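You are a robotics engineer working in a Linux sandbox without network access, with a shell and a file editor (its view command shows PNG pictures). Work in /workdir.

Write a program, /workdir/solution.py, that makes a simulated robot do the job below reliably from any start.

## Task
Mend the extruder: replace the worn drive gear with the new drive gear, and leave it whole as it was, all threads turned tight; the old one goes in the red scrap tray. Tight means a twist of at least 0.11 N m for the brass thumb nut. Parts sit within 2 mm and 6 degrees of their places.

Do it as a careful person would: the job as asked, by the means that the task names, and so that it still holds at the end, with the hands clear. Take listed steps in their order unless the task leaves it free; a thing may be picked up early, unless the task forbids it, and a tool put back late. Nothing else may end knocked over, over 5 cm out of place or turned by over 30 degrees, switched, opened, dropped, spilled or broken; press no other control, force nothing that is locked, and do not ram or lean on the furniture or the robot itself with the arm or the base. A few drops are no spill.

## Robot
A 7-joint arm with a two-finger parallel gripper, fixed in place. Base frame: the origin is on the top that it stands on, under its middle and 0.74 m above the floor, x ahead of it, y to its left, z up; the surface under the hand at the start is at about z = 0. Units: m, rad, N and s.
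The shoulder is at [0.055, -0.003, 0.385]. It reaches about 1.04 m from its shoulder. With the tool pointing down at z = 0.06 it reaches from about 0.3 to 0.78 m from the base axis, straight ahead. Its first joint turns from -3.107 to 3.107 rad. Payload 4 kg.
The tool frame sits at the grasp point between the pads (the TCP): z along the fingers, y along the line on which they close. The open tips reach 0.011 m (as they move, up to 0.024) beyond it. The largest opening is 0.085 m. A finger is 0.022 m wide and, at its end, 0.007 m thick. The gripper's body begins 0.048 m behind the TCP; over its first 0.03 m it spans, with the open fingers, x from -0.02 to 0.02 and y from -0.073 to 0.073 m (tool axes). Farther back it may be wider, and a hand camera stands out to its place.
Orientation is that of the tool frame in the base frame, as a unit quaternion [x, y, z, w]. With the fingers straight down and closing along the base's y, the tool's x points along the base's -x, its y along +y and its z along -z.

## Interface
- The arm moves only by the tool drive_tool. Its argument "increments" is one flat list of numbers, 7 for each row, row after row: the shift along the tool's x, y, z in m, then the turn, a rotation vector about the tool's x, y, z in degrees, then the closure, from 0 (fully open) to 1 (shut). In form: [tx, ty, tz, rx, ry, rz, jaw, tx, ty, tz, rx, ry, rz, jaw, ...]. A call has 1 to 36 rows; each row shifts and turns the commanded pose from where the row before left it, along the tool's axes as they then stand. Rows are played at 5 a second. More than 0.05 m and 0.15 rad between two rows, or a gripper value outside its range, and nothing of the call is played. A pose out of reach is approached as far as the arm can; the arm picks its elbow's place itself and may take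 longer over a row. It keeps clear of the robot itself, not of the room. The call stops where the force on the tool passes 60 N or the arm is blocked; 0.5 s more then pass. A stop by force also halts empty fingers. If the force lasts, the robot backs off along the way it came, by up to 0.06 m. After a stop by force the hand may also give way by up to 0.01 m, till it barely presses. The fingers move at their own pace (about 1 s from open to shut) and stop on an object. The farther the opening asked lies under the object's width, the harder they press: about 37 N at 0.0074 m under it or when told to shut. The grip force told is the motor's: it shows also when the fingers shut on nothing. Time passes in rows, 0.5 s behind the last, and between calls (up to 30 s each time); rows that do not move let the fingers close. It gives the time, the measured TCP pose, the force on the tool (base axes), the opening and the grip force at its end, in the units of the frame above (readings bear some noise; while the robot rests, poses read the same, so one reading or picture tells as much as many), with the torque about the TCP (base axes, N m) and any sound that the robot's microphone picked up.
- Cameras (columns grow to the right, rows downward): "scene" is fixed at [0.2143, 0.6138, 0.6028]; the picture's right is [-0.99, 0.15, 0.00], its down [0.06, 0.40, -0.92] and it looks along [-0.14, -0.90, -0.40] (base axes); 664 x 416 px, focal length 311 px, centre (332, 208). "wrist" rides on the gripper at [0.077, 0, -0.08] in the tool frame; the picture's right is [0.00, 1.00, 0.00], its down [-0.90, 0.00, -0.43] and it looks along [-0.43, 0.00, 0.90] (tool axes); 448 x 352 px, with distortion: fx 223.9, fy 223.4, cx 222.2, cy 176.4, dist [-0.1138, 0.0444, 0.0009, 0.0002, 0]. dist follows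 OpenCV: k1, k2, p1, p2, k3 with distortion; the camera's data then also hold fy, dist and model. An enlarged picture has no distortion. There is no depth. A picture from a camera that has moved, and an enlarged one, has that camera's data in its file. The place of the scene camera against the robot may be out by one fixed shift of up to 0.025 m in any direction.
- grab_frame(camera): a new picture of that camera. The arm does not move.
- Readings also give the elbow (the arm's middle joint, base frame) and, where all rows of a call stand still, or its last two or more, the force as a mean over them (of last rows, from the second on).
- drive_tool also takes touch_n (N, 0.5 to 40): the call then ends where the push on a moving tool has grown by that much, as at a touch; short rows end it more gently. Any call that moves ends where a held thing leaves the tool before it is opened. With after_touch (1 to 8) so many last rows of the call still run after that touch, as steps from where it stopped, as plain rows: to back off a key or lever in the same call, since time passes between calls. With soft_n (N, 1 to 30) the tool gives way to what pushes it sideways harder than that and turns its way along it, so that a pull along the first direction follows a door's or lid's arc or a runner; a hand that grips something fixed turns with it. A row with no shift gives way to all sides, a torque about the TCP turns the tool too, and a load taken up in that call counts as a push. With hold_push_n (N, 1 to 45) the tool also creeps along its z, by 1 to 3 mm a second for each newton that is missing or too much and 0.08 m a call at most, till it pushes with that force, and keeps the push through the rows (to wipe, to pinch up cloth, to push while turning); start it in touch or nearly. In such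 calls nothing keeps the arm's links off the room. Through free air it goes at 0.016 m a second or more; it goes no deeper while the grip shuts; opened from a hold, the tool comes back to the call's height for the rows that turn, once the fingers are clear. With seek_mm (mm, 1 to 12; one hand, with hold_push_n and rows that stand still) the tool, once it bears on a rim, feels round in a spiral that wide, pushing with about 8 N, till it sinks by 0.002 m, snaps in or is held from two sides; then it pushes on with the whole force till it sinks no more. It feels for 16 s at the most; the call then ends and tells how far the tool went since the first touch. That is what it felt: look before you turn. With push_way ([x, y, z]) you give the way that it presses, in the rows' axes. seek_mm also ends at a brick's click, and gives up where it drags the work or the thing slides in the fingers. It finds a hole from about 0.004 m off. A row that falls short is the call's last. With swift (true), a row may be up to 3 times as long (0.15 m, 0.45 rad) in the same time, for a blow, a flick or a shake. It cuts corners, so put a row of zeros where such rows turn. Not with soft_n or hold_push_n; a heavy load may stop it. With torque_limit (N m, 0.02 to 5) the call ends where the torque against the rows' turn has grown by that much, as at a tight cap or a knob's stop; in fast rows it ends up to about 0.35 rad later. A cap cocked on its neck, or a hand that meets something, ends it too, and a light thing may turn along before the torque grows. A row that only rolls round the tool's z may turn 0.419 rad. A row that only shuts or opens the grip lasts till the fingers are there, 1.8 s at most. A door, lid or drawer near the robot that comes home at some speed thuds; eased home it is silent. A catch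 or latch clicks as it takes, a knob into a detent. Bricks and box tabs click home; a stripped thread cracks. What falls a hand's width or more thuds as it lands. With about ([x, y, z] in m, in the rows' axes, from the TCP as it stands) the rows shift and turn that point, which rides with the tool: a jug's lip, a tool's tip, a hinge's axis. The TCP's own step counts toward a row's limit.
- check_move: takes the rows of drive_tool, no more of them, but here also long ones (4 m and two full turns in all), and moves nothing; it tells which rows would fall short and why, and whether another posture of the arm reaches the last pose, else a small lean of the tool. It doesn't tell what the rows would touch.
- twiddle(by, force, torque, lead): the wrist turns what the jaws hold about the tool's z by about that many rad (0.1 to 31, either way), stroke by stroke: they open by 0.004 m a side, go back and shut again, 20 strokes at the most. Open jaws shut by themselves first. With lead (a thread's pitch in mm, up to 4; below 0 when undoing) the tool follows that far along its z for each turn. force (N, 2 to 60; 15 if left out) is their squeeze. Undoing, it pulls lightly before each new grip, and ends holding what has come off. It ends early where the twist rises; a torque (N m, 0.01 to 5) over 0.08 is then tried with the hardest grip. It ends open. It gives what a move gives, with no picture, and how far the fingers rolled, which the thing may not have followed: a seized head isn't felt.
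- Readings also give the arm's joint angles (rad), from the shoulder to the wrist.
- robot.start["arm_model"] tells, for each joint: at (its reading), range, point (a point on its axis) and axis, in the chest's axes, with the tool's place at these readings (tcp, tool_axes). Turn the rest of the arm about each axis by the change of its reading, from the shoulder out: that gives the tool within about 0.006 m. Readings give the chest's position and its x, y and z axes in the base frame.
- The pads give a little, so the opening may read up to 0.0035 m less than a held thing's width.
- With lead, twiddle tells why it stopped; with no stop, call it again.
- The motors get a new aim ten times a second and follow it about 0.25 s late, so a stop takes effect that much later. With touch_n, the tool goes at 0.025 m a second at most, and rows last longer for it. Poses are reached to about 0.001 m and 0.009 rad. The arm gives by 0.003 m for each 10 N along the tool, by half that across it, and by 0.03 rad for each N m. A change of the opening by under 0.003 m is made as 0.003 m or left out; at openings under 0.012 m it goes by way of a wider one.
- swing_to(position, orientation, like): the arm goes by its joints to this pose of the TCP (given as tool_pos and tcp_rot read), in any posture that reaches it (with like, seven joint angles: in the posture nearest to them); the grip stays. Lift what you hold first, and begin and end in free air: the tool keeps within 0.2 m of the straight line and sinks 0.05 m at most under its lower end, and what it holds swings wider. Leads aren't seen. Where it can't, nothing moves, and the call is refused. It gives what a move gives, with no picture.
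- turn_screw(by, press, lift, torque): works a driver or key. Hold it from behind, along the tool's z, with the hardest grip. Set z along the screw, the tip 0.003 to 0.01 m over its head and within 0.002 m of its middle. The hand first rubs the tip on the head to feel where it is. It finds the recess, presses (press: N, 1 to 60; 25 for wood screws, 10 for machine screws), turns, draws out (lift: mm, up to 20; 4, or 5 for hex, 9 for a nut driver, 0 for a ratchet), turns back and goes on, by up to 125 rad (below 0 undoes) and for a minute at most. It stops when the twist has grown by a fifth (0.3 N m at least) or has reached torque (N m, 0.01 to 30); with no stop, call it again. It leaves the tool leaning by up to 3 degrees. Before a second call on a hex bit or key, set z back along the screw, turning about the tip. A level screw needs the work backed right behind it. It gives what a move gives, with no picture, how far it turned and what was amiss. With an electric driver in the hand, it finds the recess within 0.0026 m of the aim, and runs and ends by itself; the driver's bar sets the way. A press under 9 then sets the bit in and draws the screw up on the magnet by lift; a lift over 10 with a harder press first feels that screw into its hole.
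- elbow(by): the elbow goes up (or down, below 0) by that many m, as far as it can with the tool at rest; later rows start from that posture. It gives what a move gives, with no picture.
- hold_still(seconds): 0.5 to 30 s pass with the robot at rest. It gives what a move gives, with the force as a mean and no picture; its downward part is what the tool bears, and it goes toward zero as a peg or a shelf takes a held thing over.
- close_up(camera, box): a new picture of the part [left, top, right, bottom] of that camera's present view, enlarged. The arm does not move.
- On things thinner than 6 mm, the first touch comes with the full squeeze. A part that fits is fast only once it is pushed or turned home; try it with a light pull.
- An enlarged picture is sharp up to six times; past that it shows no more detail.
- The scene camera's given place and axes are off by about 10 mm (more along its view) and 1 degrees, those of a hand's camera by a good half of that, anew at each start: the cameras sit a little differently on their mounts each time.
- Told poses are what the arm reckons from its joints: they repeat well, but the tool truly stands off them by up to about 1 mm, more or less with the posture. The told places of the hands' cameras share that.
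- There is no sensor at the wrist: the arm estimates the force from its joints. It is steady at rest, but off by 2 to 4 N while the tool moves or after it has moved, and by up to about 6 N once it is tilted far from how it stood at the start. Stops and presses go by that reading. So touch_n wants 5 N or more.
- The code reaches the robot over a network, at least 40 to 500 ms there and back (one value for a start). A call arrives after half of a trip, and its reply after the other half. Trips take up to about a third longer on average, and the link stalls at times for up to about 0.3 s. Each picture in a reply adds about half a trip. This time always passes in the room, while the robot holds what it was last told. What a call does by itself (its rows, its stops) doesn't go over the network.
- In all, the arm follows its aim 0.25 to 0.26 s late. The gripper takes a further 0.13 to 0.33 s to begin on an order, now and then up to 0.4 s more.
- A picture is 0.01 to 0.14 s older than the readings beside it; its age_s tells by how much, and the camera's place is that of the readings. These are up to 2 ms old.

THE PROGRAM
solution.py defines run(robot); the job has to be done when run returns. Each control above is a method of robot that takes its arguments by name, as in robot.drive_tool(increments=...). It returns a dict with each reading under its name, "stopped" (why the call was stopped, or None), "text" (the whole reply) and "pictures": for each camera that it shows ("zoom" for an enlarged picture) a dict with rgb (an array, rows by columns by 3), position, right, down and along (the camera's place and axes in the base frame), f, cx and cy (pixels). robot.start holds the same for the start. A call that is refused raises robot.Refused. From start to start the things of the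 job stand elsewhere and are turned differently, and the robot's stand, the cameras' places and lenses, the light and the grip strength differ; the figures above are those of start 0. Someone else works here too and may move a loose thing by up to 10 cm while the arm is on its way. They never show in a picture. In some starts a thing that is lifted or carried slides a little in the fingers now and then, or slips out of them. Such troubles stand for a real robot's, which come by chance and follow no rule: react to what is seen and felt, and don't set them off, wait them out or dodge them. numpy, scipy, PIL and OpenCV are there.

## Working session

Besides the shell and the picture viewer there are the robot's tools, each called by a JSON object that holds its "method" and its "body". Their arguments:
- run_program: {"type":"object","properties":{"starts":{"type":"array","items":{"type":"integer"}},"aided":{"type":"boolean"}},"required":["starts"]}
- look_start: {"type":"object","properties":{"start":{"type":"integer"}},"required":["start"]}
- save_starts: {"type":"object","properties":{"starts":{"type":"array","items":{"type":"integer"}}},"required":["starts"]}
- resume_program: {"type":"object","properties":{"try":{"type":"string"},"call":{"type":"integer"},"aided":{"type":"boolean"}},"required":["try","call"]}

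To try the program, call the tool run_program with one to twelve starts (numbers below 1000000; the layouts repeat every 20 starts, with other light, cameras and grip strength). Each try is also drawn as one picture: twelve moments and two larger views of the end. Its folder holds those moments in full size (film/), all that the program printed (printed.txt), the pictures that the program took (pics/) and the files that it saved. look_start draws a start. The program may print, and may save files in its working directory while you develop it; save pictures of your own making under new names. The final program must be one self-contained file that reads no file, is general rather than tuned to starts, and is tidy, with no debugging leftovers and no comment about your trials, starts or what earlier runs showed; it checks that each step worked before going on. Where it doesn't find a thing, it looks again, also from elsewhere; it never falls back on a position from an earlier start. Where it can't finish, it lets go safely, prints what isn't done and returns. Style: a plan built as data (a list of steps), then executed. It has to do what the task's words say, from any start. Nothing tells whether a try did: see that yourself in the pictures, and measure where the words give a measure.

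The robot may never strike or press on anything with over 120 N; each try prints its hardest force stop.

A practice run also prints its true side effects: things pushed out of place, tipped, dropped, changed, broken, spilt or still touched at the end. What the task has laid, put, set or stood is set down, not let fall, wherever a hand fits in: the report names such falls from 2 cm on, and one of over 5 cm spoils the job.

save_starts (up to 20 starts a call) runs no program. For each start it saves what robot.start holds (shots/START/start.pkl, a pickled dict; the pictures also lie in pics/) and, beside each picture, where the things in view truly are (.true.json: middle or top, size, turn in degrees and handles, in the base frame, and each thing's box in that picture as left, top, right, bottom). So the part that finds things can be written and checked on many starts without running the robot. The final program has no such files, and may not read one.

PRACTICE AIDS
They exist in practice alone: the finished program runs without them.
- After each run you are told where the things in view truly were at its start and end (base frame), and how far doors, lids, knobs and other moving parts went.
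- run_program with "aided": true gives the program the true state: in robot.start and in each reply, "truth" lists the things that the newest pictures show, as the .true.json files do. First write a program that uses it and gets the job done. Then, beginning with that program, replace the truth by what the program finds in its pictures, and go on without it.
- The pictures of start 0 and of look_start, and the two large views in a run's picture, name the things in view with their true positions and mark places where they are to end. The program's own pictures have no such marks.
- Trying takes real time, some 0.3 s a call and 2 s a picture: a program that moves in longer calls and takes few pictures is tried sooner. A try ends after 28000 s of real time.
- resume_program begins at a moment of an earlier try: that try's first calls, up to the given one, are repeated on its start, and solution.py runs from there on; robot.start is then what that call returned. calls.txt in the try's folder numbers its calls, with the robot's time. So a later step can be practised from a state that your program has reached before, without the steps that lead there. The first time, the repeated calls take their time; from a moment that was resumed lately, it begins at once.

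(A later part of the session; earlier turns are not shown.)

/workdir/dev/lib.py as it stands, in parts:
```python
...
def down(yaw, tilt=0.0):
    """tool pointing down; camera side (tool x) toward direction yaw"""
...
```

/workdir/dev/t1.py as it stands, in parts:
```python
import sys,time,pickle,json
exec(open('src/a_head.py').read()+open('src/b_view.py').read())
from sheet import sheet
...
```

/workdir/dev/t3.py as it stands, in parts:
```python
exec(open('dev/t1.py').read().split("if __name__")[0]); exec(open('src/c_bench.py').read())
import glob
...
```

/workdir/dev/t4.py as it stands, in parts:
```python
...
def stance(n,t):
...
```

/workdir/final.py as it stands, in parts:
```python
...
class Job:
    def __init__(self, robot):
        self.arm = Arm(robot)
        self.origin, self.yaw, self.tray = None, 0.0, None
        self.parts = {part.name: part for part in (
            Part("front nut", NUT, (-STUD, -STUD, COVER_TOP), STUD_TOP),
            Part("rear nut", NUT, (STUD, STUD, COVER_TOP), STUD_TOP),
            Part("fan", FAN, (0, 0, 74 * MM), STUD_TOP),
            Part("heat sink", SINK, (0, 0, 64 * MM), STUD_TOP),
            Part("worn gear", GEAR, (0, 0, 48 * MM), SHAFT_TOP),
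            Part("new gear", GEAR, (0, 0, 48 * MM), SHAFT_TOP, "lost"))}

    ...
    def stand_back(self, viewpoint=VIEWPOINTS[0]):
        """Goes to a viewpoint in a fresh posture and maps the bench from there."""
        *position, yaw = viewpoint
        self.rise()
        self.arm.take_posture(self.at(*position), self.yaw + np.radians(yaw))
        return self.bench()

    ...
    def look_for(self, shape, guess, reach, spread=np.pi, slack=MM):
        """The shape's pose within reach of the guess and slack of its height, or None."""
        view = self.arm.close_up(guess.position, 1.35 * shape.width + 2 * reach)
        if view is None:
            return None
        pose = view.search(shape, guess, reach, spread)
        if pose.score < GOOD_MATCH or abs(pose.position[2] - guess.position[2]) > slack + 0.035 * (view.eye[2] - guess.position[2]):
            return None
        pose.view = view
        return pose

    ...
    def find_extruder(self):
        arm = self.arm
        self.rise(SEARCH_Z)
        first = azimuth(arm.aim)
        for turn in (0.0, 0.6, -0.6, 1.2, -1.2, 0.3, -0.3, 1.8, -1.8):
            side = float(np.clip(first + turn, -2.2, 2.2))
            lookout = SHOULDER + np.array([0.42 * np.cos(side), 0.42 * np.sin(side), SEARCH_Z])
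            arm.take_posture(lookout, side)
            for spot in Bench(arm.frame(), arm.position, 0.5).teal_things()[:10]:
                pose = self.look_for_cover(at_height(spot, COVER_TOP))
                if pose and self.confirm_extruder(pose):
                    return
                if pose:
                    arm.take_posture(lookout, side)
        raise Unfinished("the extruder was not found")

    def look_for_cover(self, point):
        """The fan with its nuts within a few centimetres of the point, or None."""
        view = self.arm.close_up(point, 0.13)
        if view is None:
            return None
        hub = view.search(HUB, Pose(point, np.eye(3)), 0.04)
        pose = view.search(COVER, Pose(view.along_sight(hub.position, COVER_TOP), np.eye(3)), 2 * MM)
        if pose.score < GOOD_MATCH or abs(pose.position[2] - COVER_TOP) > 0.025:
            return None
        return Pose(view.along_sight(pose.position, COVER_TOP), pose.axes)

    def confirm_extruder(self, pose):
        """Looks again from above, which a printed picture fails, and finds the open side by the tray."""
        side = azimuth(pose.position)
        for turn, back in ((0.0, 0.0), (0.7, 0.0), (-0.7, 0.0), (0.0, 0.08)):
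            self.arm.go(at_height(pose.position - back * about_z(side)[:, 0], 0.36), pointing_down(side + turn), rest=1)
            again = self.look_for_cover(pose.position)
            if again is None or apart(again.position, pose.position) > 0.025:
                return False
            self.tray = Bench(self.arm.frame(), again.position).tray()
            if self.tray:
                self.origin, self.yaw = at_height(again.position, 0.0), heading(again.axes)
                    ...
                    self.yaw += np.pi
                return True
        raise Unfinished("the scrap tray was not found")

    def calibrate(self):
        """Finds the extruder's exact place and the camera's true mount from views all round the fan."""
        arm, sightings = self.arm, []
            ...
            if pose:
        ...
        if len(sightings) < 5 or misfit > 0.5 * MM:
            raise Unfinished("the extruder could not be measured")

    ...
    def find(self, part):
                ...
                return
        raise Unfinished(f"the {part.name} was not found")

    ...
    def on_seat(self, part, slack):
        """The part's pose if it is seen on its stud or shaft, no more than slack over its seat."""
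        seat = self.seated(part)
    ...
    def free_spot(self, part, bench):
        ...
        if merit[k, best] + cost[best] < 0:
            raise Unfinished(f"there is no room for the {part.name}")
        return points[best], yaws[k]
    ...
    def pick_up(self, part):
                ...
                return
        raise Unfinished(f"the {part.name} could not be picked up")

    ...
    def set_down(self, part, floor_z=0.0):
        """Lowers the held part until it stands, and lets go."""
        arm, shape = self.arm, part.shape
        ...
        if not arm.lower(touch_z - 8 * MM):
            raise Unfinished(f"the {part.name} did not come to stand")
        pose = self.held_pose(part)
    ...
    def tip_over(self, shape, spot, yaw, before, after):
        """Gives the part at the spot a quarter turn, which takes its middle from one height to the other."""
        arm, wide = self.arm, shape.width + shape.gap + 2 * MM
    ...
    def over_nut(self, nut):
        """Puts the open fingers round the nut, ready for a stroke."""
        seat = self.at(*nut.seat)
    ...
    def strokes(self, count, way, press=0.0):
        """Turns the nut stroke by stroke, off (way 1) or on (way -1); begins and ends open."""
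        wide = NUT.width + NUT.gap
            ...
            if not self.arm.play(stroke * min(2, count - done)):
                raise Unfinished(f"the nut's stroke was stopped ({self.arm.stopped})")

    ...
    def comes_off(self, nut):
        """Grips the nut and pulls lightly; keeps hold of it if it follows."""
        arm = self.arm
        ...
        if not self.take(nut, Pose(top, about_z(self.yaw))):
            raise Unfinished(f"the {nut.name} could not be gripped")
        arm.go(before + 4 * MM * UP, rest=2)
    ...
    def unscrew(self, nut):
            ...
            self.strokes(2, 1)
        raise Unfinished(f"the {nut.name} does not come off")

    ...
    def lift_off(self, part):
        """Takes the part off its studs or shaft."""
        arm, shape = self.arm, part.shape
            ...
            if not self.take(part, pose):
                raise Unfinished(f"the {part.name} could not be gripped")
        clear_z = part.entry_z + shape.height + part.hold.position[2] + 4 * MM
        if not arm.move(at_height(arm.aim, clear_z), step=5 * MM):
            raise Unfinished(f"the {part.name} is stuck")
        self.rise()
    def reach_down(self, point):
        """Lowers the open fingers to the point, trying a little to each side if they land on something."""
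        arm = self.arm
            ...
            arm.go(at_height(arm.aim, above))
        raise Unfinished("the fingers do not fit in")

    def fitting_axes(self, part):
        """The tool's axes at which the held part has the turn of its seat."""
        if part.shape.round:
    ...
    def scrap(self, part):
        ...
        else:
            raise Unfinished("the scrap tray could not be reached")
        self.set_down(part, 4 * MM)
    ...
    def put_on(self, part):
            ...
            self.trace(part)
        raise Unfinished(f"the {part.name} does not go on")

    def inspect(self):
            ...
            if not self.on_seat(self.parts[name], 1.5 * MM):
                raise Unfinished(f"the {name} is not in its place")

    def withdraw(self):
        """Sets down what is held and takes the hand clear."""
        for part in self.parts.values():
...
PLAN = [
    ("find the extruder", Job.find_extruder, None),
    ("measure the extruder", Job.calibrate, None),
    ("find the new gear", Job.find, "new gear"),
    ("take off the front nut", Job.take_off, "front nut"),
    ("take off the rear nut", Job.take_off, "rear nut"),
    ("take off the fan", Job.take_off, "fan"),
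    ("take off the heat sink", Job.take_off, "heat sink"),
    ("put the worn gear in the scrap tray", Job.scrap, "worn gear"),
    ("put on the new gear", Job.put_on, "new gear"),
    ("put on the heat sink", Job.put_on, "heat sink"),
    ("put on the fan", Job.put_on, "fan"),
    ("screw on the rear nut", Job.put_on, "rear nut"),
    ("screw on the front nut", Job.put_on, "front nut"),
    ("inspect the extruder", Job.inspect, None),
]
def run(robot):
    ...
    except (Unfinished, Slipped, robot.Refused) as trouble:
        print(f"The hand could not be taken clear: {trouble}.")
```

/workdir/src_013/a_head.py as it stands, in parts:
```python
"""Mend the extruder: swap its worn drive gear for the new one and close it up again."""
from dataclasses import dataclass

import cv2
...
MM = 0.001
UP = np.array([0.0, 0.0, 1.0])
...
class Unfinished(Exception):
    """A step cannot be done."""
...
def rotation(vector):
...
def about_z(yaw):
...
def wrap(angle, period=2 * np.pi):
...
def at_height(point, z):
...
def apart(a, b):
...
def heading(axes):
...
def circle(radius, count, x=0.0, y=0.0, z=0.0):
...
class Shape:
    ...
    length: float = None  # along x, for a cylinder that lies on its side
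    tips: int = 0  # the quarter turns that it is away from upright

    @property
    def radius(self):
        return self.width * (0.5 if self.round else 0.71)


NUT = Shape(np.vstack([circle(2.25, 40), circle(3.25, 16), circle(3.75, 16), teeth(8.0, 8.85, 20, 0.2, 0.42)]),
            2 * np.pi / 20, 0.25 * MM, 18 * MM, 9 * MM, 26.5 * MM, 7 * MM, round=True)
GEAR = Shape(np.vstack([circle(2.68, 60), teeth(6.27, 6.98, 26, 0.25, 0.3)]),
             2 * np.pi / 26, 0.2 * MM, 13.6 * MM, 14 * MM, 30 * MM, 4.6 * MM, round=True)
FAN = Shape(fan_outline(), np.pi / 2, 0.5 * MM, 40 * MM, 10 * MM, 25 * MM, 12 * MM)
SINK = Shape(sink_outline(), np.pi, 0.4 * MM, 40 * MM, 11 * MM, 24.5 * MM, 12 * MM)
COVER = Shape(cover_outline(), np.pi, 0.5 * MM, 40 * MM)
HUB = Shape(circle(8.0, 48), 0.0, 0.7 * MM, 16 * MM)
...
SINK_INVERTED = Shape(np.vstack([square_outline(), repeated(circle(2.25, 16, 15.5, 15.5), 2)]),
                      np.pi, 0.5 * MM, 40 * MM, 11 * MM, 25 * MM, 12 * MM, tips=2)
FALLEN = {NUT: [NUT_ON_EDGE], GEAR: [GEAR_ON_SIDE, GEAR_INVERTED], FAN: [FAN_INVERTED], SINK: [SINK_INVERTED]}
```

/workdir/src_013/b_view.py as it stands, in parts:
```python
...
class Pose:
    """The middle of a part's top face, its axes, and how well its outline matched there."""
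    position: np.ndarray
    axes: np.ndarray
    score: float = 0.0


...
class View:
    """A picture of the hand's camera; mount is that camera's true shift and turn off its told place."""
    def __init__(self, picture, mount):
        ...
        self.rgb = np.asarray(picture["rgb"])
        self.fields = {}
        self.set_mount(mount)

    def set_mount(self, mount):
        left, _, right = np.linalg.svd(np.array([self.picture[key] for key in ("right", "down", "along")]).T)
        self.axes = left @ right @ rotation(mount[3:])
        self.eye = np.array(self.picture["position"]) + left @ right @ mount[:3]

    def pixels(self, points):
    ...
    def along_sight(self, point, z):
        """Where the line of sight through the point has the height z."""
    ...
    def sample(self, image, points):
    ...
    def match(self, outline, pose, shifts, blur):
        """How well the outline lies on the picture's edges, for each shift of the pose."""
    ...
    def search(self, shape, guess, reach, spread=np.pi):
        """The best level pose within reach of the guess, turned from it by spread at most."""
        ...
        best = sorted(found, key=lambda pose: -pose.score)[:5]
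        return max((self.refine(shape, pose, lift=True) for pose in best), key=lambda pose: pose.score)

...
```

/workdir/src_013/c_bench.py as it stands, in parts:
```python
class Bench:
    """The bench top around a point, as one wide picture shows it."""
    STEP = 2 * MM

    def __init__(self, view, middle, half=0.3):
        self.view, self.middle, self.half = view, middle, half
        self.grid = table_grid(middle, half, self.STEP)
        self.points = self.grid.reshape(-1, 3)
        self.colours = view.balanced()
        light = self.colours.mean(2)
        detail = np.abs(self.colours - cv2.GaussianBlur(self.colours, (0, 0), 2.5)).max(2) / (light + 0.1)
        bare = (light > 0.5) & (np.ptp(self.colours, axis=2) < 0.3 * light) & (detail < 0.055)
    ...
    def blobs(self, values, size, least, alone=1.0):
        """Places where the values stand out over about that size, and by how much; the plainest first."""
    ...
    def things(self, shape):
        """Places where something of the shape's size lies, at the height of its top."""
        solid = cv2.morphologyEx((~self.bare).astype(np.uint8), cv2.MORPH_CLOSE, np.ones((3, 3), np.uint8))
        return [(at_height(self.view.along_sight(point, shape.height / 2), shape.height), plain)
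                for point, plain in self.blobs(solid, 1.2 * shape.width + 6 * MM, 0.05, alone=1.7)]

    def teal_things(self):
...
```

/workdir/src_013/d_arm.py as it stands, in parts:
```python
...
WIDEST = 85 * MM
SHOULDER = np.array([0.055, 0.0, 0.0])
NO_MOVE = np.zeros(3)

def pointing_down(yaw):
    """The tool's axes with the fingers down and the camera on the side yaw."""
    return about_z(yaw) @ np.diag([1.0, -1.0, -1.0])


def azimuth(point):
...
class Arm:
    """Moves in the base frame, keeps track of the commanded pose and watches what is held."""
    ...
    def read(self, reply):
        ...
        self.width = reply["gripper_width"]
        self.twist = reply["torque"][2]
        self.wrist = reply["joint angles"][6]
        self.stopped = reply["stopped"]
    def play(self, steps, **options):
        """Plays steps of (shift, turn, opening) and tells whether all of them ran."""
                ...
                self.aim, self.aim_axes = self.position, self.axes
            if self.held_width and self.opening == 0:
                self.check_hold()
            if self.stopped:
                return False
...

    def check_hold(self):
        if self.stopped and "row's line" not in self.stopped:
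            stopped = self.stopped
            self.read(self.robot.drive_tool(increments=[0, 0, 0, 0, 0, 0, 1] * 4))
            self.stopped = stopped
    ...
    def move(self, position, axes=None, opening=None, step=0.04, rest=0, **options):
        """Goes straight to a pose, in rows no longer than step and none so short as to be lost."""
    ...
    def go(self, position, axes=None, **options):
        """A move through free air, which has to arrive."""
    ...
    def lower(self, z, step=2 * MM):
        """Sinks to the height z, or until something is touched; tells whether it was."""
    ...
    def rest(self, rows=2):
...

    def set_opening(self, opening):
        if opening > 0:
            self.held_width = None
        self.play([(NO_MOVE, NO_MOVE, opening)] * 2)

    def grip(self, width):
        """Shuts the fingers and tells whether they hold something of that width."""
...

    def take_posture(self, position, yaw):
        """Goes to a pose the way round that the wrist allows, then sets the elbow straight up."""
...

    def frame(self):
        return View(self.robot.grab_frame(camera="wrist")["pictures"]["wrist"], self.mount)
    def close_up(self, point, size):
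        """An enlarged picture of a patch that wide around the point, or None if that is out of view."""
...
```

```bash
cd /workdir && python3 - <<'E'
import re
def sub(path, old, new):
    s=open(path).read(); assert s.count(old)==1,(path,old,s.count(old)); open(path,'w').write(s.replace(old,new))
a='src/a_head.py'
sub(a,"from dataclasses import dataclass\n","from dataclasses import dataclass, field\n")
sub(a,"""    tips: int = 0  # the quarter turns that it is away from upright
""","""    tips: int = 0  # the quarter turns that it is away from upright
    weight: float = 1.0  # less for an outline so plain that it also fits the part's other side
""")
sub(a,"""        return self.width * (0.5 if self.round else 0.71)
""","""        return self.width * (0.5 if self.round else 0.71)

    def span(self, turn):
        \"\"\"The width between fingers that are turned so far against the part.\"\"\"
        return self.length if self.length and abs(np.sin(turn)) > 0.7 else self.width
""")
sub(a,"""np.pi, 0.5 * MM, 40 * MM, 11 * MM, 25 * MM, 12 * MM, tips=2)""","""np.pi, 0.5 * MM, 40 * MM, 11 * MM, 25 * MM, 12 * MM, tips=2, weight=0.62)""")
sub(a,"""    \"\"\"The held part has left the fingers.\"\"\"""","""    \"\"\"The part has left the fingers and may lie anywhere.\"\"\"""")

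b='src/b_view.py'
sub(b,'''    """The middle of a part's top face, its axes, and how well its outline matched there."""
    position: np.ndarray
    axes: np.ndarray
    score: float = 0.0
''','''    """The middle of a part's top face and its axes; if it was seen, how well it matched and in which view."""
    position: np.ndarray
    axes: np.ndarray
    score: float = 0.0
    view: "View" = None

    def at_level(self, z):
        """The place that looks the same in its view but has the height z."""
        return self.view.along_sight(self.position, z)
''')
s=open(b).read()
i=s.index("        return max((self.refine(shape, pose, lift=True)")
s=s[:i]+'''        return max((self.refine(shape, pose) for pose in best), key=lambda pose: pose.score)

    def refine(self, shape, guess):
        """The best pose next to the guess, in place, turn and distance from the camera."""
        sight = (guess.position - self.eye) / abs(guess.position[2] - self.eye[2])
        radius = shape.width / 2
        moves = shape.grain * np.array([[1, 0, 0, 0, 0, 0], [0, 1, 0, 0, 0, 0], [0, 0, 0, *guess.axes[:, 2] / radius],
                                        [*sight * 0.06 / radius, 0, 0, 0]])

        def moved(amounts, score=0.0):
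            change = amounts @ moves
            return Pose(guess.position + change[:3], rotation(change[3:]) @ guess.axes, score, self)

        amounts, still = np.zeros(len(moves)), np.zeros((1, 3))
        for blur in (shape.grain, 0.45 * shape.grain):
            result = minimize(lambda x: -self.match(shape.outline, moved(x), still, blur)[0], amounts,
                              method="Nelder-Mead",
                              options={"initial_simplex": np.vstack([amounts, amounts + 0.7 * np.eye(len(moves))]),
                                       "xatol": 0.02, "fatol": 1e-3})
            amounts = result.x
        return moved(amounts, float(-result.fun))


def is_brass(pose):
    """Whether the small part seen at the pose is yellow, on its top or its sides."""
    rings = np.array([circle(radius, 24, z=z)[:, :3] for radius, z in ((4.5, 0), (6.5, -4), (6.5, -9))])
    red, green, blue = pose.view.sample(pose.view.rgb, pose.position + rings * MM).astype(float).transpose(2, 0, 1)
    return bool(np.percentile((green - blue) / (red + 20), 85) > 0.2)


def crossing_height(sightings, z):
    """The height at which the lines of sight come closest together; near z where they hardly cross."""
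    points = np.array([pose.at_level(z) for pose in sightings])
    slopes = np.array([pose.at_level(z + 1) for pose in sightings]) - points
    points, slopes = points - points.mean(0), slopes - slopes.mean(0)
    return z - np.sum(points * slopes) / (np.sum(slopes ** 2) + 0.005)


def adjust(sightings, mount, origin, yaw, z):
    """The camera's mount and the origin and yaw of a thing z high that best explain its sightings; their misfit."""
    seen = [(pose.view, (pose.position - pose.view.eye) @ pose.view.axes, pose.axes[:, 0] @ pose.view.axes)
            for pose in sightings]

    def misfits(x):
        rows = [x[:6] * 0.014]
        for view, middle, side in seen:
            view = View(view.picture, x[:6])
            point, way = view.eye + view.axes @ middle, view.axes @ side
            rows.append([*view.along_sight(point, z)[:2] - x[6:8], 0.15 * (point[2] - z),
                         0.03 * wrap(np.arctan2(way[1], way[0]) - x[8])])
        return np.concatenate(rows) / MM

    result = least_squares(misfits, [*mount, *origin[:2], yaw], x_scale=MM)
    return result.x[:6], at_height(result.x[6:8], 0.0), result.x[8], np.sqrt(np.mean(result.fun[6:] ** 2)) * MM


'''
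s=s.replace('''        self.fields = {}
        self.set_mount(mount)

    def set_mount(self, mount):
        left, _, right = np.linalg.svd(np.array([self.picture[key] for key in ("right", "down", "along")]).T)
        self.axes = left @ right @ rotation(mount[3:])
        self.eye = np.array(self.picture["position"]) + left @ right @ mount[:3]
''','''        self.fields = {}
        left, _, right = np.linalg.svd(np.array([picture[key] for key in ("right", "down", "along")]).T)
        self.axes = left @ right @ rotation(mount[3:])
        self.eye = np.array(picture["position"]) + left @ right @ mount[:3]
''')
open(b,'w').write(s)

c='src/c_bench.py'
sub(c,'''    """The bench top around a point, as one wide picture shows it."""''','''    """The bench top around a point, as one wide picture shows it; before is an earlier map from the same place."""''')
sub(c,'''    def __init__(self, view, middle, half=0.3):
        self.view, self.middle, self.half = view, middle, half
''','''    def __init__(self, view, middle, half=0.3, before=None):
        self.view, self.middle, self.half = view, middle, half
''')
sub(c,'''        light = self.colours.mean(2)
''','''        self.top = view.sample(self.colours, self.grid)
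        self.top_before = before.top if before else self.top
        light = self.colours.mean(2)
''')
sub(c,'''        """Places where something of the shape's size lies, at the height of its top."""
        solid = cv2.morphologyEx((~self.bare).astype(np.uint8), cv2.MORPH_CLOSE, np.ones((3, 3), np.uint8))
        return [(at_height(self.view.along_sight(point, shape.height / 2), shape.height), plain)
                for point, plain in self.blobs(solid, 1.2 * shape.width + 6 * MM, 0.05, alone=1.7)]
''','''        """Blobs where something of the shape's size lies."""
        solid = cv2.morphologyEx((~self.bare).astype(np.uint8), cv2.MORPH_CLOSE, np.ones((3, 3), np.uint8))
        return self.blobs(solid, 1.2 * shape.width + 6 * MM, 0.05, alone=1.7)

    def changes(self, shape):
        """Blobs where something of the shape's size has come or gone since the earlier map."""
        around = np.ones((3, 3), np.uint8)
        change = np.maximum(self.top - cv2.dilate(self.top_before, around),
                            cv2.erode(self.top_before, around) - self.top)
        change = (change / (self.top + self.top_before + 0.2)).max(2)
        return self.blobs(np.clip(change / 0.15, 0, 1), shape.width + 4 * MM, 0.08)
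''')

d='src/d_arm.py'
sub(d,'''def pointing_down(yaw):
    """The tool's axes with the fingers down and the camera on the side yaw."""
    return about_z(yaw) @ np.diag([1.0, -1.0, -1.0])
''','''def pointing_down(yaw, lean=0.0):
    """The tool's axes with the fingers down and the camera on the side yaw; a lean raises the camera."""
    return about_z(yaw) @ np.diag([1.0, -1.0, -1.0]) @ rotation([0.0, lean, 0.0])
''')
sub(d,'''        self.twist = reply["torque"][2]
''','')
s=open(d).read()
i=s.index("    def take_posture"); j=s.index("    def frame(")
s=s[:i]+'''    def holds_twist(self, torque, pitch):
        """Turns what stands between the fingers on its thread; tells whether it stood that torque."""
        self.read(self.robot.twiddle(by=0.7, force=30, torque=torque, lead=pitch / MM))
        self.aim, self.aim_axes, self.opening = self.position, self.axes, self.width
        return "torque asked for" in (self.stopped or "")

    def go_round(self, position, axes, **options):
        """Goes to a pose, turning the way round that the wrist allows."""
        side = azimuth(position)
        turn = wrap(heading(axes) - side) - self.wrist + side - azimuth(self.aim)
        if abs(turn) > 2.0:
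            self.go(self.aim, about_z(turn / 2) @ self.aim_axes)
        self.go(position, axes, **options)

    def take_posture(self, position, yaw):
        """Goes to a pose with the fingers wide open if they are empty, then sets the elbow straight up."""
        axes, side = pointing_down(yaw), azimuth(position)
        self.go_round(position, axes, opening=0.0 if self.held_width else WIDEST)
        try:
            self.read(self.robot.swing_to(position=position.tolist(),
                                          orientation=Rotation.from_matrix(axes).as_quat().tolist(),
                                          like=[side, 0.5, 0.0, 1.6, 0.0, 1.0, float(wrap(yaw - side))]))
        except self.robot.Refused:
            return
        self.aim, self.aim_axes = (self.position, self.axes) if self.stopped else (position, axes)
        self.check_hold()

'''+s[j:]
s=s.replace('''            if self.held_width and self.opening == 0:
                self.check_hold()
''','''            self.check_hold()
''').replace('''    def check_hold(self):
''','''    def check_hold(self):
        if not self.held_width:
            return
''').replace('''    def set_opening(self, opening):
        if opening > 0:
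            self.held_width = None
''','''    def set_opening(self, opening):
        self.held_width = None
''')
open(d,'w').write(s)
E
cat > src/e_job.py <<'E'
# ---------------------------------------------------------------- the job
# The extruder's frame has its origin on the bench under the motor shaft; -y is the open side,
# where the tray stands. The hand keeps to that side. Yaws of the hand are given in this frame.

STUD = 15.5 * MM
STUD_TOP = 96 * MM
COVER_TOP = 84 * MM
SHAFT_TOP = 60 * MM
MOTOR_TOP = 48 * MM
TRAY_FLOOR = 4 * MM
ROOM_BEHIND = 0.075
PITCH = 0.7 * MM
TIGHT = 0.15  # N m, with a margin over what is asked
GOOD_MATCH = 0.62

SEARCH_Z = 0.42
TRAVEL_Z = 0.14
WORK_YAW = np.pi
YAW_RANGE = np.radians([90, 335])
GRIP_LEANS = np.radians([0, -14, 14, -26, 26])
TIPPING_LEANS = np.radians([-28, 62])
STROKE_START, STROKE_ROWS, STROKE_ROW = np.radians(160), 6, np.radians(24)
STROKE_TURNS = STROKE_ROWS * STROKE_ROW / (2 * np.pi)
PAD_CORNER = np.array([11 * MM, 0.0, 24 * MM])
VIEWPOINTS = [(0.0, -0.09, 0.22, 215), (0.04, -0.10, 0.24, 270), (-0.08, -0.10, 0.24, 180),
              (0.02, -0.16, 0.26, 150), (-0.05, -0.06, 0.32, 300), (-0.14, -0.14, 0.30, 235)]


@dataclass(eq=False)
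class Part:
    name: str
    shape: Shape
    seat: tuple  # of its underside, in the extruder's frame
    entry_z: float  # the top of the stud or shaft that it goes on
    brass: bool = False
    place: str = "seat"  # or "hand", "bench", "tray", "astray"
    has_fallen: bool = False
    stance: Shape = None  # how it was last seen to lie
    pose: Pose = None  # where it was last seen to lie
    sightings: list = field(default_factory=list)  # since it went astray
    hold: Pose = None  # in the tool's frame
    hold_seen: np.ndarray = None  # where the camera takes that place to be
    tight_z: float = None  # a nut's top as it was found

    def __post_init__(self):
        self.stance = self.shape

    @property
    def foot(self):
        return self.pose.position - self.stance.height * UP

    @property
    def lean(self):
        """The lean of the hand at which it holds the part level."""
        return float(np.arcsin(self.hold.axes[0, 2])) if self.place == "hand" else 0.0


class Job:
    def __init__(self, robot):
        self.arm = Arm(robot)
        self.origin, self.yaw, self.tray = None, 0.0, None
        self.maps = {}
        self.parts = {part.name: part for part in (
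            Part("front nut", NUT, (-STUD, -STUD, COVER_TOP), STUD_TOP, brass=True),
            Part("rear nut", NUT, (STUD, STUD, COVER_TOP), STUD_TOP, brass=True),
            Part("fan", FAN, (0, 0, 74 * MM), STUD_TOP),
            Part("heat sink", SINK, (0, 0, 64 * MM), STUD_TOP),
            Part("worn gear", GEAR, (0, 0, MOTOR_TOP), SHAFT_TOP),
            Part("new gear", GEAR, (0, 0, MOTOR_TOP), SHAFT_TOP, brass=True, place="bench"))}

    def at(self, x, y, z):
        return self.origin + about_z(self.yaw) @ np.array([x, y, z])

    def local(self, points):
        return (points - self.origin) @ about_z(self.yaw)

    def tool(self, yaw, lean=0.0):
        return pointing_down(self.yaw + yaw, lean)

    def seated(self, part):
        return Pose(self.at(*part.seat) + part.shape.height * UP, about_z(self.yaw))

    def others(self, part):
        """The shape and the top of each other part whose place is known."""
        return [(other.stance, (self.seated(other) if other.place == "seat" else other.pose).position)
                for other in self.parts.values() if other is not part and (other.place == "seat" or other.pose)]

    # -- getting about

    def rise(self, z=TRAVEL_Z):
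        if self.arm.aim[2] < z - MM:
            self.arm.go(at_height(self.arm.aim, z), step=0.02)

    def travel(self, point, axes, z=TRAVEL_Z, opening=None):
        self.rise(z)
        self.arm.go_round(at_height(point, z), axes, opening=opening, rest=1)

    def stand_back(self, viewpoint=VIEWPOINTS[0]):
        """Goes to a viewpoint in a fresh posture and maps the bench from there."""
        *position, yaw = viewpoint
        self.rise()
        self.arm.take_posture(self.at(*position), self.yaw + np.radians(yaw))
        self.maps[viewpoint] = Bench(self.arm.frame(), self.origin, before=self.maps.get(viewpoint))
        return self.maps[viewpoint]

    def bench(self):
        return Bench(self.arm.frame(), self.origin)

    def look_for(self, shape, guess, reach, spread=np.pi, slack=MM):
        """The shape's pose within reach of the guess and slack of its height, or None."""
        view = self.arm.close_up(guess.position, 1.35 * shape.width + 2 * reach)
        if view is None:
            return None
        pose = view.search(shape, guess, reach, spread)
        slack += 0.035 * (view.eye[2] - guess.position[2])
        return pose if pose.score > GOOD_MATCH and abs(pose.position[2] - guess.position[2]) < slack else None

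    # -- finding the extruder

    def find_extruder(self):
        arm = self.arm
        self.rise(SEARCH_Z)
        first = azimuth(arm.aim)
        for turn in (0.0, 0.6, -0.6, 1.2, -1.2, 0.3, -0.3, 1.8, -1.8):
            side = float(np.clip(first + turn, -2.2, 2.2))
            lookout = SHOULDER + np.array([0.42 * np.cos(side), 0.42 * np.sin(side), SEARCH_Z])
            arm.take_posture(lookout, side)
            for spot in Bench(arm.frame(), arm.position, 0.5).teal_things()[:10]:
                pose = self.look_for_cover(at_height(spot, COVER_TOP))
                if pose and self.confirm_extruder(pose):
                    return
                if pose:
                    arm.take_posture(lookout, side)
        raise Unfinished("the extruder was not found")

    def look_for_cover(self, point):
        """The fan with its nuts within a few centimetres of the point, or None."""
        view = self.arm.close_up(point, 0.13)
        if view is None:
            return None
        hub = view.search(HUB, Pose(point, np.eye(3)), 0.04)
        pose = view.search(COVER, Pose(hub.at_level(COVER_TOP), np.eye(3)), 2 * MM)
        if pose.score < GOOD_MATCH or abs(pose.position[2] - COVER_TOP) > 0.025:
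            return None
        return Pose(pose.at_level(COVER_TOP), pose.axes)

    def confirm_extruder(self, pose):
        """Looks again from above, which a printed picture fails, and finds the open side by the tray."""
        side = azimuth(pose.position)
        for turn, back in ((0.0, 0.0), (0.7, 0.0), (-0.7, 0.0), (0.0, 0.08)):
            point = at_height(pose.position - back * about_z(side)[:, 0], 0.36)
            self.arm.go(point, pointing_down(side + turn), rest=1)
            again = self.look_for_cover(pose.position)
            if again is None or apart(again.position, pose.position) > 0.025:
                return False
            self.tray = Bench(self.arm.frame(), again.position).tray()
            if self.tray:
                self.origin, self.yaw = at_height(again.position, 0.0), heading(again.axes)
                if (self.tray.position - self.origin) @ again.axes @ [1, 1, 0] > 0:
                    self.yaw += np.pi
                return True
        raise Unfinished("the scrap tray was not found")

    def calibrate(self):
        """Finds the extruder's exact place and the camera's true mount from views all round the fan."""
        arm, sightings, misfit = self.arm, [], np.inf
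        arm.take_posture(self.at(0, -0.03, 0.36), self.yaw + np.radians(215))
        for x, y, z, yaw in ((0, -0.03, 0.26, 215), (0, -0.02, 0.24, 180), (0, 0, 0.14, 180), (0.04, 0, 0.14, 180),
                             (-0.01, -0.04, 0.14, 180), (0, 0, 0.14, 230), (0, 0, 0.14, 290)):
            arm.go(self.at(x, y, z), self.tool(np.radians(yaw)), rest=2)
            guess = Pose(self.at(0, 0, COVER_TOP), about_z(self.yaw))
            pose = self.look_for(COVER, guess, 0.015, 0.05, slack=0.025)
            if pose:
                sightings.append(pose)
                arm.mount, self.origin, self.yaw, misfit = adjust(sightings, arm.mount, self.origin, self.yaw, COVER_TOP)
        if len(sightings) < 5 or misfit > 0.5 * MM:
            raise Unfinished("the extruder could not be measured")

    # -- finding the loose things

    def is_part(self, part, pose):
        """Whether what was seen at the pose has the part's colour and is not something else of its size."""
        if part.shape.round and is_brass(pose) != part.brass:
            return False
        tops = [top for shape, top in self.others(part) if abs(shape.width - part.shape.width) < 0.01]
        tops += [] if part.shape.round else [self.at(0, 0, MOTOR_TOP)]
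        return all(apart(pose.at_level(top[2]), top) > 4 * MM or abs(pose.position[2] - top[2]) > 0.02 for top in tops)

    def look_at(self, part, foot, reach, stances):
        """Looks whether the part lies within reach of the foot in one of these stances, and notes how."""
        astray = part.place == "astray"
        axes = part.pose.axes if part.pose else np.eye(3)
        fits = [(self.look_for(stance, Pose(foot + stance.height * UP, axes), reach, slack=0.015 if astray else MM),
                 stance) for stance in stances]
        fits = [(pose, stance) for pose, stance in fits if pose and self.is_part(part, pose)]
        if not fits:
            return False
        pose, part.stance = max(fits, key=lambda fit: fit[0].score * fit[1].weight)
        top = foot[2] + part.stance.height
        if astray:
            part.sightings.append(pose)
            top = pose.position[2] if len(part.sightings) == 1 and foot[2] > 0 else top
            top = max(crossing_height(part.sightings, top), part.stance.height)
        turn = 0.0 if part.stance.round else wrap(heading(pose.axes) - heading(axes), part.stance.period)
        part.pose = Pose(pose.at_level(top), about_z(turn) @ axes, pose.score, pose.view)
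        return True

    def look_again(self, part, reach):
        return self.look_at(part, part.foot, reach, [part.stance])

    def suspects(self, part, bench):
        """Where the part might stand: at its last place, where the map has changed, or where some thing lies."""
        shape = part.shape

        def foot(point, floor):
            return at_height(bench.view.along_sight(point, floor + shape.height / 2), floor)

        feet = [part.foot] if part.pose else []
        for point, _ in bench.changes(shape)[:4]:
            feet.append(foot(point, 0.0))
            if part.place == "astray":
                feet += [foot(point, z) for z in (COVER_TOP, SHAFT_TOP) if apart(foot(point, z), self.origin) < 0.03]
        things = [(foot(point, 0.0), plain) for point, plain in bench.things(shape)]
        if part.pose:
            things.sort(key=lambda thing: 3 * max(apart(thing[0], part.foot) - 0.11, 0) - thing[1])
        return feet + [point for point, _ in things
                       if all(apart(point, top) > other.radius for other, top in self.others(part))][:6]

    def find(self, part):
        """Finds a loose part and gives the map that shows it."""
        stances = [part.shape] + (FALLEN[part.shape] if part.has_fallen else [])
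        for viewpoint in VIEWPOINTS:
            bench = self.stand_back(viewpoint)
            for foot in self.suspects(part, bench):
                part.sightings.clear()
                if self.look_at(part, foot, 0.012, stances):
                    return bench
        raise Unfinished(f"the {part.name} was not found")

    def find_tray(self):
        for viewpoint in VIEWPOINTS:
            self.tray = self.stand_back(viewpoint).tray()
            if self.tray:
                return
        raise Unfinished("the scrap tray was not found")

    def on_seat(self, part, slack):
        """The part's pose if it is seen on its stud or shaft, no more than slack over its seat."""
        seat = self.seated(part)
        pose = self.look_for(part.shape, Pose(seat.position + slack / 3 * UP, seat.axes), 4 * MM,
                             np.pi if part.shape.round else 0.05, slack)
        if pose is None:
            return None
        eye, sight = pose.view.eye, pose.position - pose.view.eye
        on_axis = eye + sight * (sight[:2] @ (seat.position - eye)[:2]) / (sight[:2] @ sight[:2])
        if apart(on_axis, seat.position) > 1.5 * MM or not -2 * MM < on_axis[2] - seat.position[2] < slack:
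            return None
        return Pose(on_axis, pose.axes, pose.score, pose.view)

    # -- room for the hand

    def hand_room(self, bench, points, axes, part):
        """The least gap between the open hand, with its fingertips at each point, and what stands around it."""
        shape = part.stance
        half = (shape.width + shape.gap) / 2 + 4 * MM
        own = (part.pose.position, shape.radius + 6 * MM) if part.place in ("bench", "astray") else ()
        wrist = points - 0.335 * axes[:, 2] - SHOULDER
        reach = np.hypot(wrist[:, 0], wrist[:, 1])
        roll = np.abs(wrap(heading(axes) - np.arctan2(wrist[:, 1], wrist[:, 0])))
        gaps = [np.full(len(points), 0.02), 2 * (reach - 0.255), 2 * (0.7 - reach), 0.2 * (2.6 - roll)]
        bulges = [((0, 0, -back), 0.045) for back in (0.13, 0.2, 0.28)]
        for side in (-1, 1):
            gaps.append(bench.room(points + side * half * axes[:, 1], *own) - 0.012)
            gaps.append(bench.room(points + side * (half + 0.02) * axes[:, 1], *own) + 0.004)
            bulges += [((0, side * (half + 0.025), -0.075), 0.022), ((0.077, side * 0.025, -0.105), 0.028)]
        for offset, radius in bulges:
            x, y, z = self.local(points + axes @ offset).T
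            bottom = z - 0.02 - radius * abs(axes[2, 0])
            gaps += [np.maximum(np.hypot(x, y) - radius - 0.028, bottom - STUD_TOP), ROOM_BEHIND + 0.25 * z - radius - y]
        return np.min(gaps, axis=0)

    def best_spot(self, part, bench, yaws, leans):
        """Where, and at which yaw, the part has room on the bench, and the hand at each of these leans."""
        points = bench.grid[::3, ::3].reshape(-1, 3)
        own = (part.pose.position, part.stance.radius + 6 * MM) if part.place == "bench" else ()
        fit = np.minimum(bench.room(points, *own) - part.shape.radius - 0.006 * (len(leans) - 1), 0.018)
        for other, top in self.others(part):
            if top[2] < MOTOR_TOP:
                gap = np.linalg.norm((points - top)[:, :2], axis=1) - part.shape.radius - other.radius
                fit = np.minimum(fit, gap - 0.01)
        local = self.local(points)
        cost = (0.05 * np.linalg.norm(local - [0, -0.06, 0], axis=1) + 0.1 * np.maximum(local[:, 1], 0)
                + 0.5 * np.maximum(0.28 - np.linalg.norm(points - SHOULDER, axis=1), 0))
        room = np.array([np.min([fit] + [self.hand_room(bench, points, self.tool(yaw, lean), part) for lean in leans],
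                                axis=0) for yaw in yaws])
        merit = room - cost - 0.0013 * np.abs(yaws - WORK_YAW)[:, None]
        k, best = np.unravel_index(merit.argmax(), merit.shape)
        if room[k, best] < -0.01:
            raise Unfinished(f"there is no room for the {part.name}")
        return points[best], yaws[k]

    def free_spot(self, part, bench):
        return self.best_spot(part, bench, np.radians([180, 225, 270]), [part.lean])

    def tipping_spot(self, part, bench):
        return self.best_spot(part, bench, np.radians(np.arange(90, 231, 10)), TIPPING_LEANS)

    def best_grasp(self, part, bench, tried):
        """The yaw and lean of the hand that have most room around the part, unlike those tried in vain."""
        shape, own = part.stance, heading(part.pose.axes) - self.yaw
        if shape.round:
            costs = {yaw: 0.0 for yaw in np.arange(*YAW_RANGE, np.radians(10))}
        else:
            costs = {(own + turn) % (2 * np.pi): cost
                     for turn, cost in zip(np.radians([180, 0, 90, 270]), (0.0, 0.006, 0.012, 0.012))}

        def merit(grasp):
            yaw, lean = grasp
            return (self.hand_room(bench, part.foot[None], self.tool(yaw, lean), part)[0] - costs[yaw]
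                    - 0.004 * abs(yaw - np.radians(215)) - (0.02 + 0.02 * abs(lean) if lean else 0.0)
                    - 0.015 * sum(abs(np.sin(yaw - earlier)) < 0.4 for earlier in tried))

        return max(((yaw, lean) for yaw in costs if YAW_RANGE[0] <= yaw <= YAW_RANGE[1] for lean in GRIP_LEANS),
                   key=merit)

    # -- picking up and setting down

    def note_hold(self, part, pose, seen):
        arm = self.arm
        part.hold = Pose((pose.position - arm.position) @ arm.axes, arm.axes.T @ pose.axes)
        part.hold_seen = (seen - arm.position) @ arm.axes

    def held_pose(self, part):
        arm = self.arm
        return Pose(arm.position + arm.axes @ part.hold.position, arm.axes @ part.hold.axes)

    def take(self, part, pose):
        """Shuts the fingers on a part that is known to be at the pose; tells whether they hold it."""
        arm, shape = self.arm, part.stance
        if not arm.grip(shape.span(heading(arm.axes) - heading(pose.axes))):
            arm.set_opening(shape.width + shape.gap)
            return False
        part.place = "hand"
        seen = self.look_for(shape, pose, 3 * MM, np.pi if shape.round else 0.1, slack=2 * MM)
        if seen:
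            turn = 0.0 if shape.round else wrap(heading(seen.axes) - heading(pose.axes), shape.period)
            pose = Pose(seen.at_level(pose.position[2]), about_z(turn) @ pose.axes)
        self.note_hold(part, pose, (seen or pose).position)
        return True

    def reach_for(self, part, yaw, lean):
        """Lowers the open fingers round a loose part, looking afresh at each stage; tells whether they got there."""
        arm, shape, axes = self.arm, part.stance, self.tool(yaw, lean)
        opening = shape.span(self.yaw + yaw - heading(part.pose.axes)) + shape.gap + 4 * MM
        tip = np.array([-15 * MM * np.sin(lean), 0.0, PAD_CORNER[2]])
        offset = (shape.grip_z - tip[2] + (PAD_CORNER[0] - abs(tip[0])) * abs(np.sin(lean))) * UP - axes @ tip
        self.travel(part.foot + offset, axes, max(TRAVEL_Z, part.foot[2] + 0.07), opening + 6 * MM)
        if not self.look_again(part, 0.012):
            return False
        above = part.foot + offset + 0.025 * UP
        guard = {"touch_n": 8} if part.place == "astray" else {}
        if not arm.move(above, opening=opening, rest=1, **guard) or not self.look_again(part, 5 * MM):
            return False
        goal = part.foot + offset
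        arm.go(at_height(goal, arm.aim[2]))
        if arm.lower(goal[2], 4 * MM) and arm.position[2] > goal[2] + 0.45 * shape.height:
            return False
        arm.rest()
        if not self.look_again(part, 3 * MM):
            return False
        if apart(part.foot + offset, arm.position) > 0.4 * MM:
            arm.move(arm.aim + 0.7 * at_height(part.foot + offset - arm.position, 0.0))
        return True

    def pick_up(self, part):
        """Finds a loose part and takes it."""
        tried = []
        for _ in range(6):
            yaw, lean = self.best_grasp(part, self.find(part), tried)
            if self.reach_for(part, yaw, lean) and self.take(part, part.pose):
                return
            tried += [yaw] * (part.place == "astray")
        raise Unfinished(f"the {part.name} could not be picked up")

    def check_grip(self, part):
        """Looks at the held part and notes where it has slid to in the fingers."""
        arm, shape = self.arm, part.shape
        pose = self.look_for(shape, self.held_pose(part), 6 * MM, np.pi if shape.round else 0.03, slack=4 * MM)
        if pose is None:
            return
        slide = (pose.position - arm.position) @ arm.axes - part.hold_seen
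        sight = (part.hold_seen - arm.camera_at) / np.linalg.norm(part.hold_seen - arm.camera_at)
        if abs(slide @ sight) < MM:  # less than the camera can tell
            slide -= (slide @ sight) * sight
        part.hold.position, part.hold_seen = part.hold.position + slide, part.hold_seen + slide

    def set_down(self, part, floor_z=0.0):
        """Lowers the held part until it stands, and lets go."""
        arm, shape = self.arm, part.stance
        touch_z = floor_z + shape.height - (arm.axes @ part.hold.position)[2]
        arm.go(at_height(arm.aim, touch_z + 0.014), step=0.025)
        if not arm.lower(touch_z - 0.012):
            raise Unfinished(f"the {part.name} did not come to stand")
        pose = self.held_pose(part)
        part.pose = Pose(at_height(pose.position, floor_z + shape.height), about_z(heading(pose.axes)))
        part.place = "bench"
        arm.set_opening(shape.width + shape.gap)
        self.rise()

    def park(self, part, spot=None):
        """Sets the held part on a spot of the bench that is seen to be free."""
        for _ in range(4):
            point, yaw = spot or self.free_spot(part, self.stand_back())
            axes = self.tool(yaw, part.lean)
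            self.travel(point - axes @ part.hold.position, axes)
            if self.bench().room(point) > part.shape.radius:
                return self.set_down(part)
            spot = None
        raise Unfinished(f"there is no room for the {part.name}")

    # -- parts that have slipped out of the fingers

    def is_seated(self, part):
        """Looks from two sides whether the part is on its stud or shaft."""
        for yaw in (WORK_YAW, WORK_YAW + 1.2):
            self.travel(self.at(*part.seat), self.tool(yaw), opening=0.06)
            if self.on_seat(part, 6 * MM if part.shape is NUT else 2 * MM):
                return True
        return False

    def tip_over(self, shape, spot, yaw, before, after):
        """Gives the part at the spot a quarter turn, which takes its middle from one height to the other."""
        arm, wide = self.arm, shape.width + shape.gap + 2 * MM
        first, last = (self.tool(yaw, lean) for lean in TIPPING_LEANS)
        corner = spot + max(14.5 * MM - after, 3 * MM) * self.tool(yaw)[:, 0]
        low = corner - first @ PAD_CORNER + 1.5 * MM * UP
        self.travel(spot, self.tool(yaw))
        arm.go(low + 0.024 * UP, first, opening=wide)
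        arm.lower(low[2], 3 * MM)
        if arm.grip(shape.width):
            middle = first.T @ (at_height(spot, before) - arm.aim)
            arm.go(at_height(spot, 0.04) - first @ middle)
            arm.go(at_height(spot, 0.04) - last @ middle, last, rest=1)
            arm.lower(after - 4 * MM - (last @ middle)[2])
        arm.set_opening(wide)
        arm.go(arm.aim + 0.035 * UP, step=0.02)
        arm.go(at_height(spot, TRAVEL_Z), self.tool(yaw))

    def stand_up(self, part):
        """Tips a part on the bench over, a quarter turn at a time, until it is seen upright."""
        for _ in range(5):
            bench = self.find(part)
            if not part.stance.tips:
                return
            spot, yaw = self.tipping_spot(part, bench)
            self.pick_up(part)
            self.travel(spot, self.tool(yaw, part.lean))
            self.set_down(part)
            flat, on_edge = part.shape.height / 2, part.shape.width / 2
            for before, after in [(flat, on_edge), (on_edge, flat)][-part.stance.tips:]:
                self.tip_over(part.stance, at_height(part.foot, 0.0), yaw, before, after)
        raise Unfinished(f"the {part.name} could not be stood up")

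    def recover(self, part):
        """Sees to it that a part gone astray is on its seat or, unless it is scrap, upright on a free spot."""
        part.pose, part.stance = None, part.shape
        if self.is_seated(part):
            part.place = "seat"
            return
        part.has_fallen = True
        if part.name != "worn gear":
            self.pick_up(part)
            self.park(part)
            self.stand_up(part)

    # -- the nuts

    def over_nut(self, nut):
        """Puts the open fingers round the nut, ready for a stroke."""
        seat = self.at(*nut.seat)
        self.travel(seat, self.tool(STROKE_START), opening=NUT.width + NUT.gap)
        self.arm.go(seat + (NUT.grip_z + 0.016) * UP)
        self.reach_down(seat + NUT.grip_z * UP)

    def rolls(self, way, opening, rows=STROKE_ROWS):
        return [(NO_MOVE, way * STROKE_ROW * UP, opening)] * rows

    def strokes(self, count, way, press=0.0):
        """Turns the nut stroke by stroke, off (way 1) or on (way -1); begins and ends open."""
        wide = NUT.width + NUT.gap
        push = [(-press * UP, NO_MOVE, 0.0)] if press else []
        ease = [(press * UP, NO_MOVE, wide)] if press else []
        turn = [(NO_MOVE, NO_MOVE, 0.0)] + push + self.rolls(way, 0.0) + [(NO_MOVE, NO_MOVE, wide)] + ease
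        back = self.rolls(-way, wide)
        stroke = turn + back if way > 0 else back + turn
        for done in range(0, count, 2):
            if not self.arm.play(stroke * min(2, count - done)):
                raise Unfinished(f"the nut's stroke was stopped ({self.arm.stopped})")

    def nut_top(self, nut):
        self.arm.rest()
        pose = self.on_seat(nut, 0.013)
        if pose is None:
            raise Slipped
        return pose.position[2]

    def comes_off(self, nut):
        """Grips the nut and pulls lightly; keeps hold of it if it follows."""
        arm, start = self.arm, self.arm.aim
        top = at_height(self.at(*nut.seat), self.nut_top(nut))
        before = at_height(start, max(top[2] - NUT.height + NUT.grip_z, start[2]))
        arm.go(before)
        if not self.take(nut, Pose(top, about_z(self.yaw))):
            raise Unfinished(f"the {nut.name} could not be gripped")
        arm.go(before + 4 * MM * UP, rest=2)
        if arm.position[2] - before[2] > 2.6 * MM:
            return True
        arm.go(before)
        self.let_go(nut)
        arm.go(start)
        return False

    def unscrew(self, nut):
        self.over_nut(nut)
        if nut.tight_z is None:
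            nut.tight_z = self.nut_top(nut)
            self.strokes(16, 1)
        for _ in range(8):
            if self.comes_off(nut):
                return
            self.strokes(2, 1)
        raise Unfinished(f"the {nut.name} does not come off")

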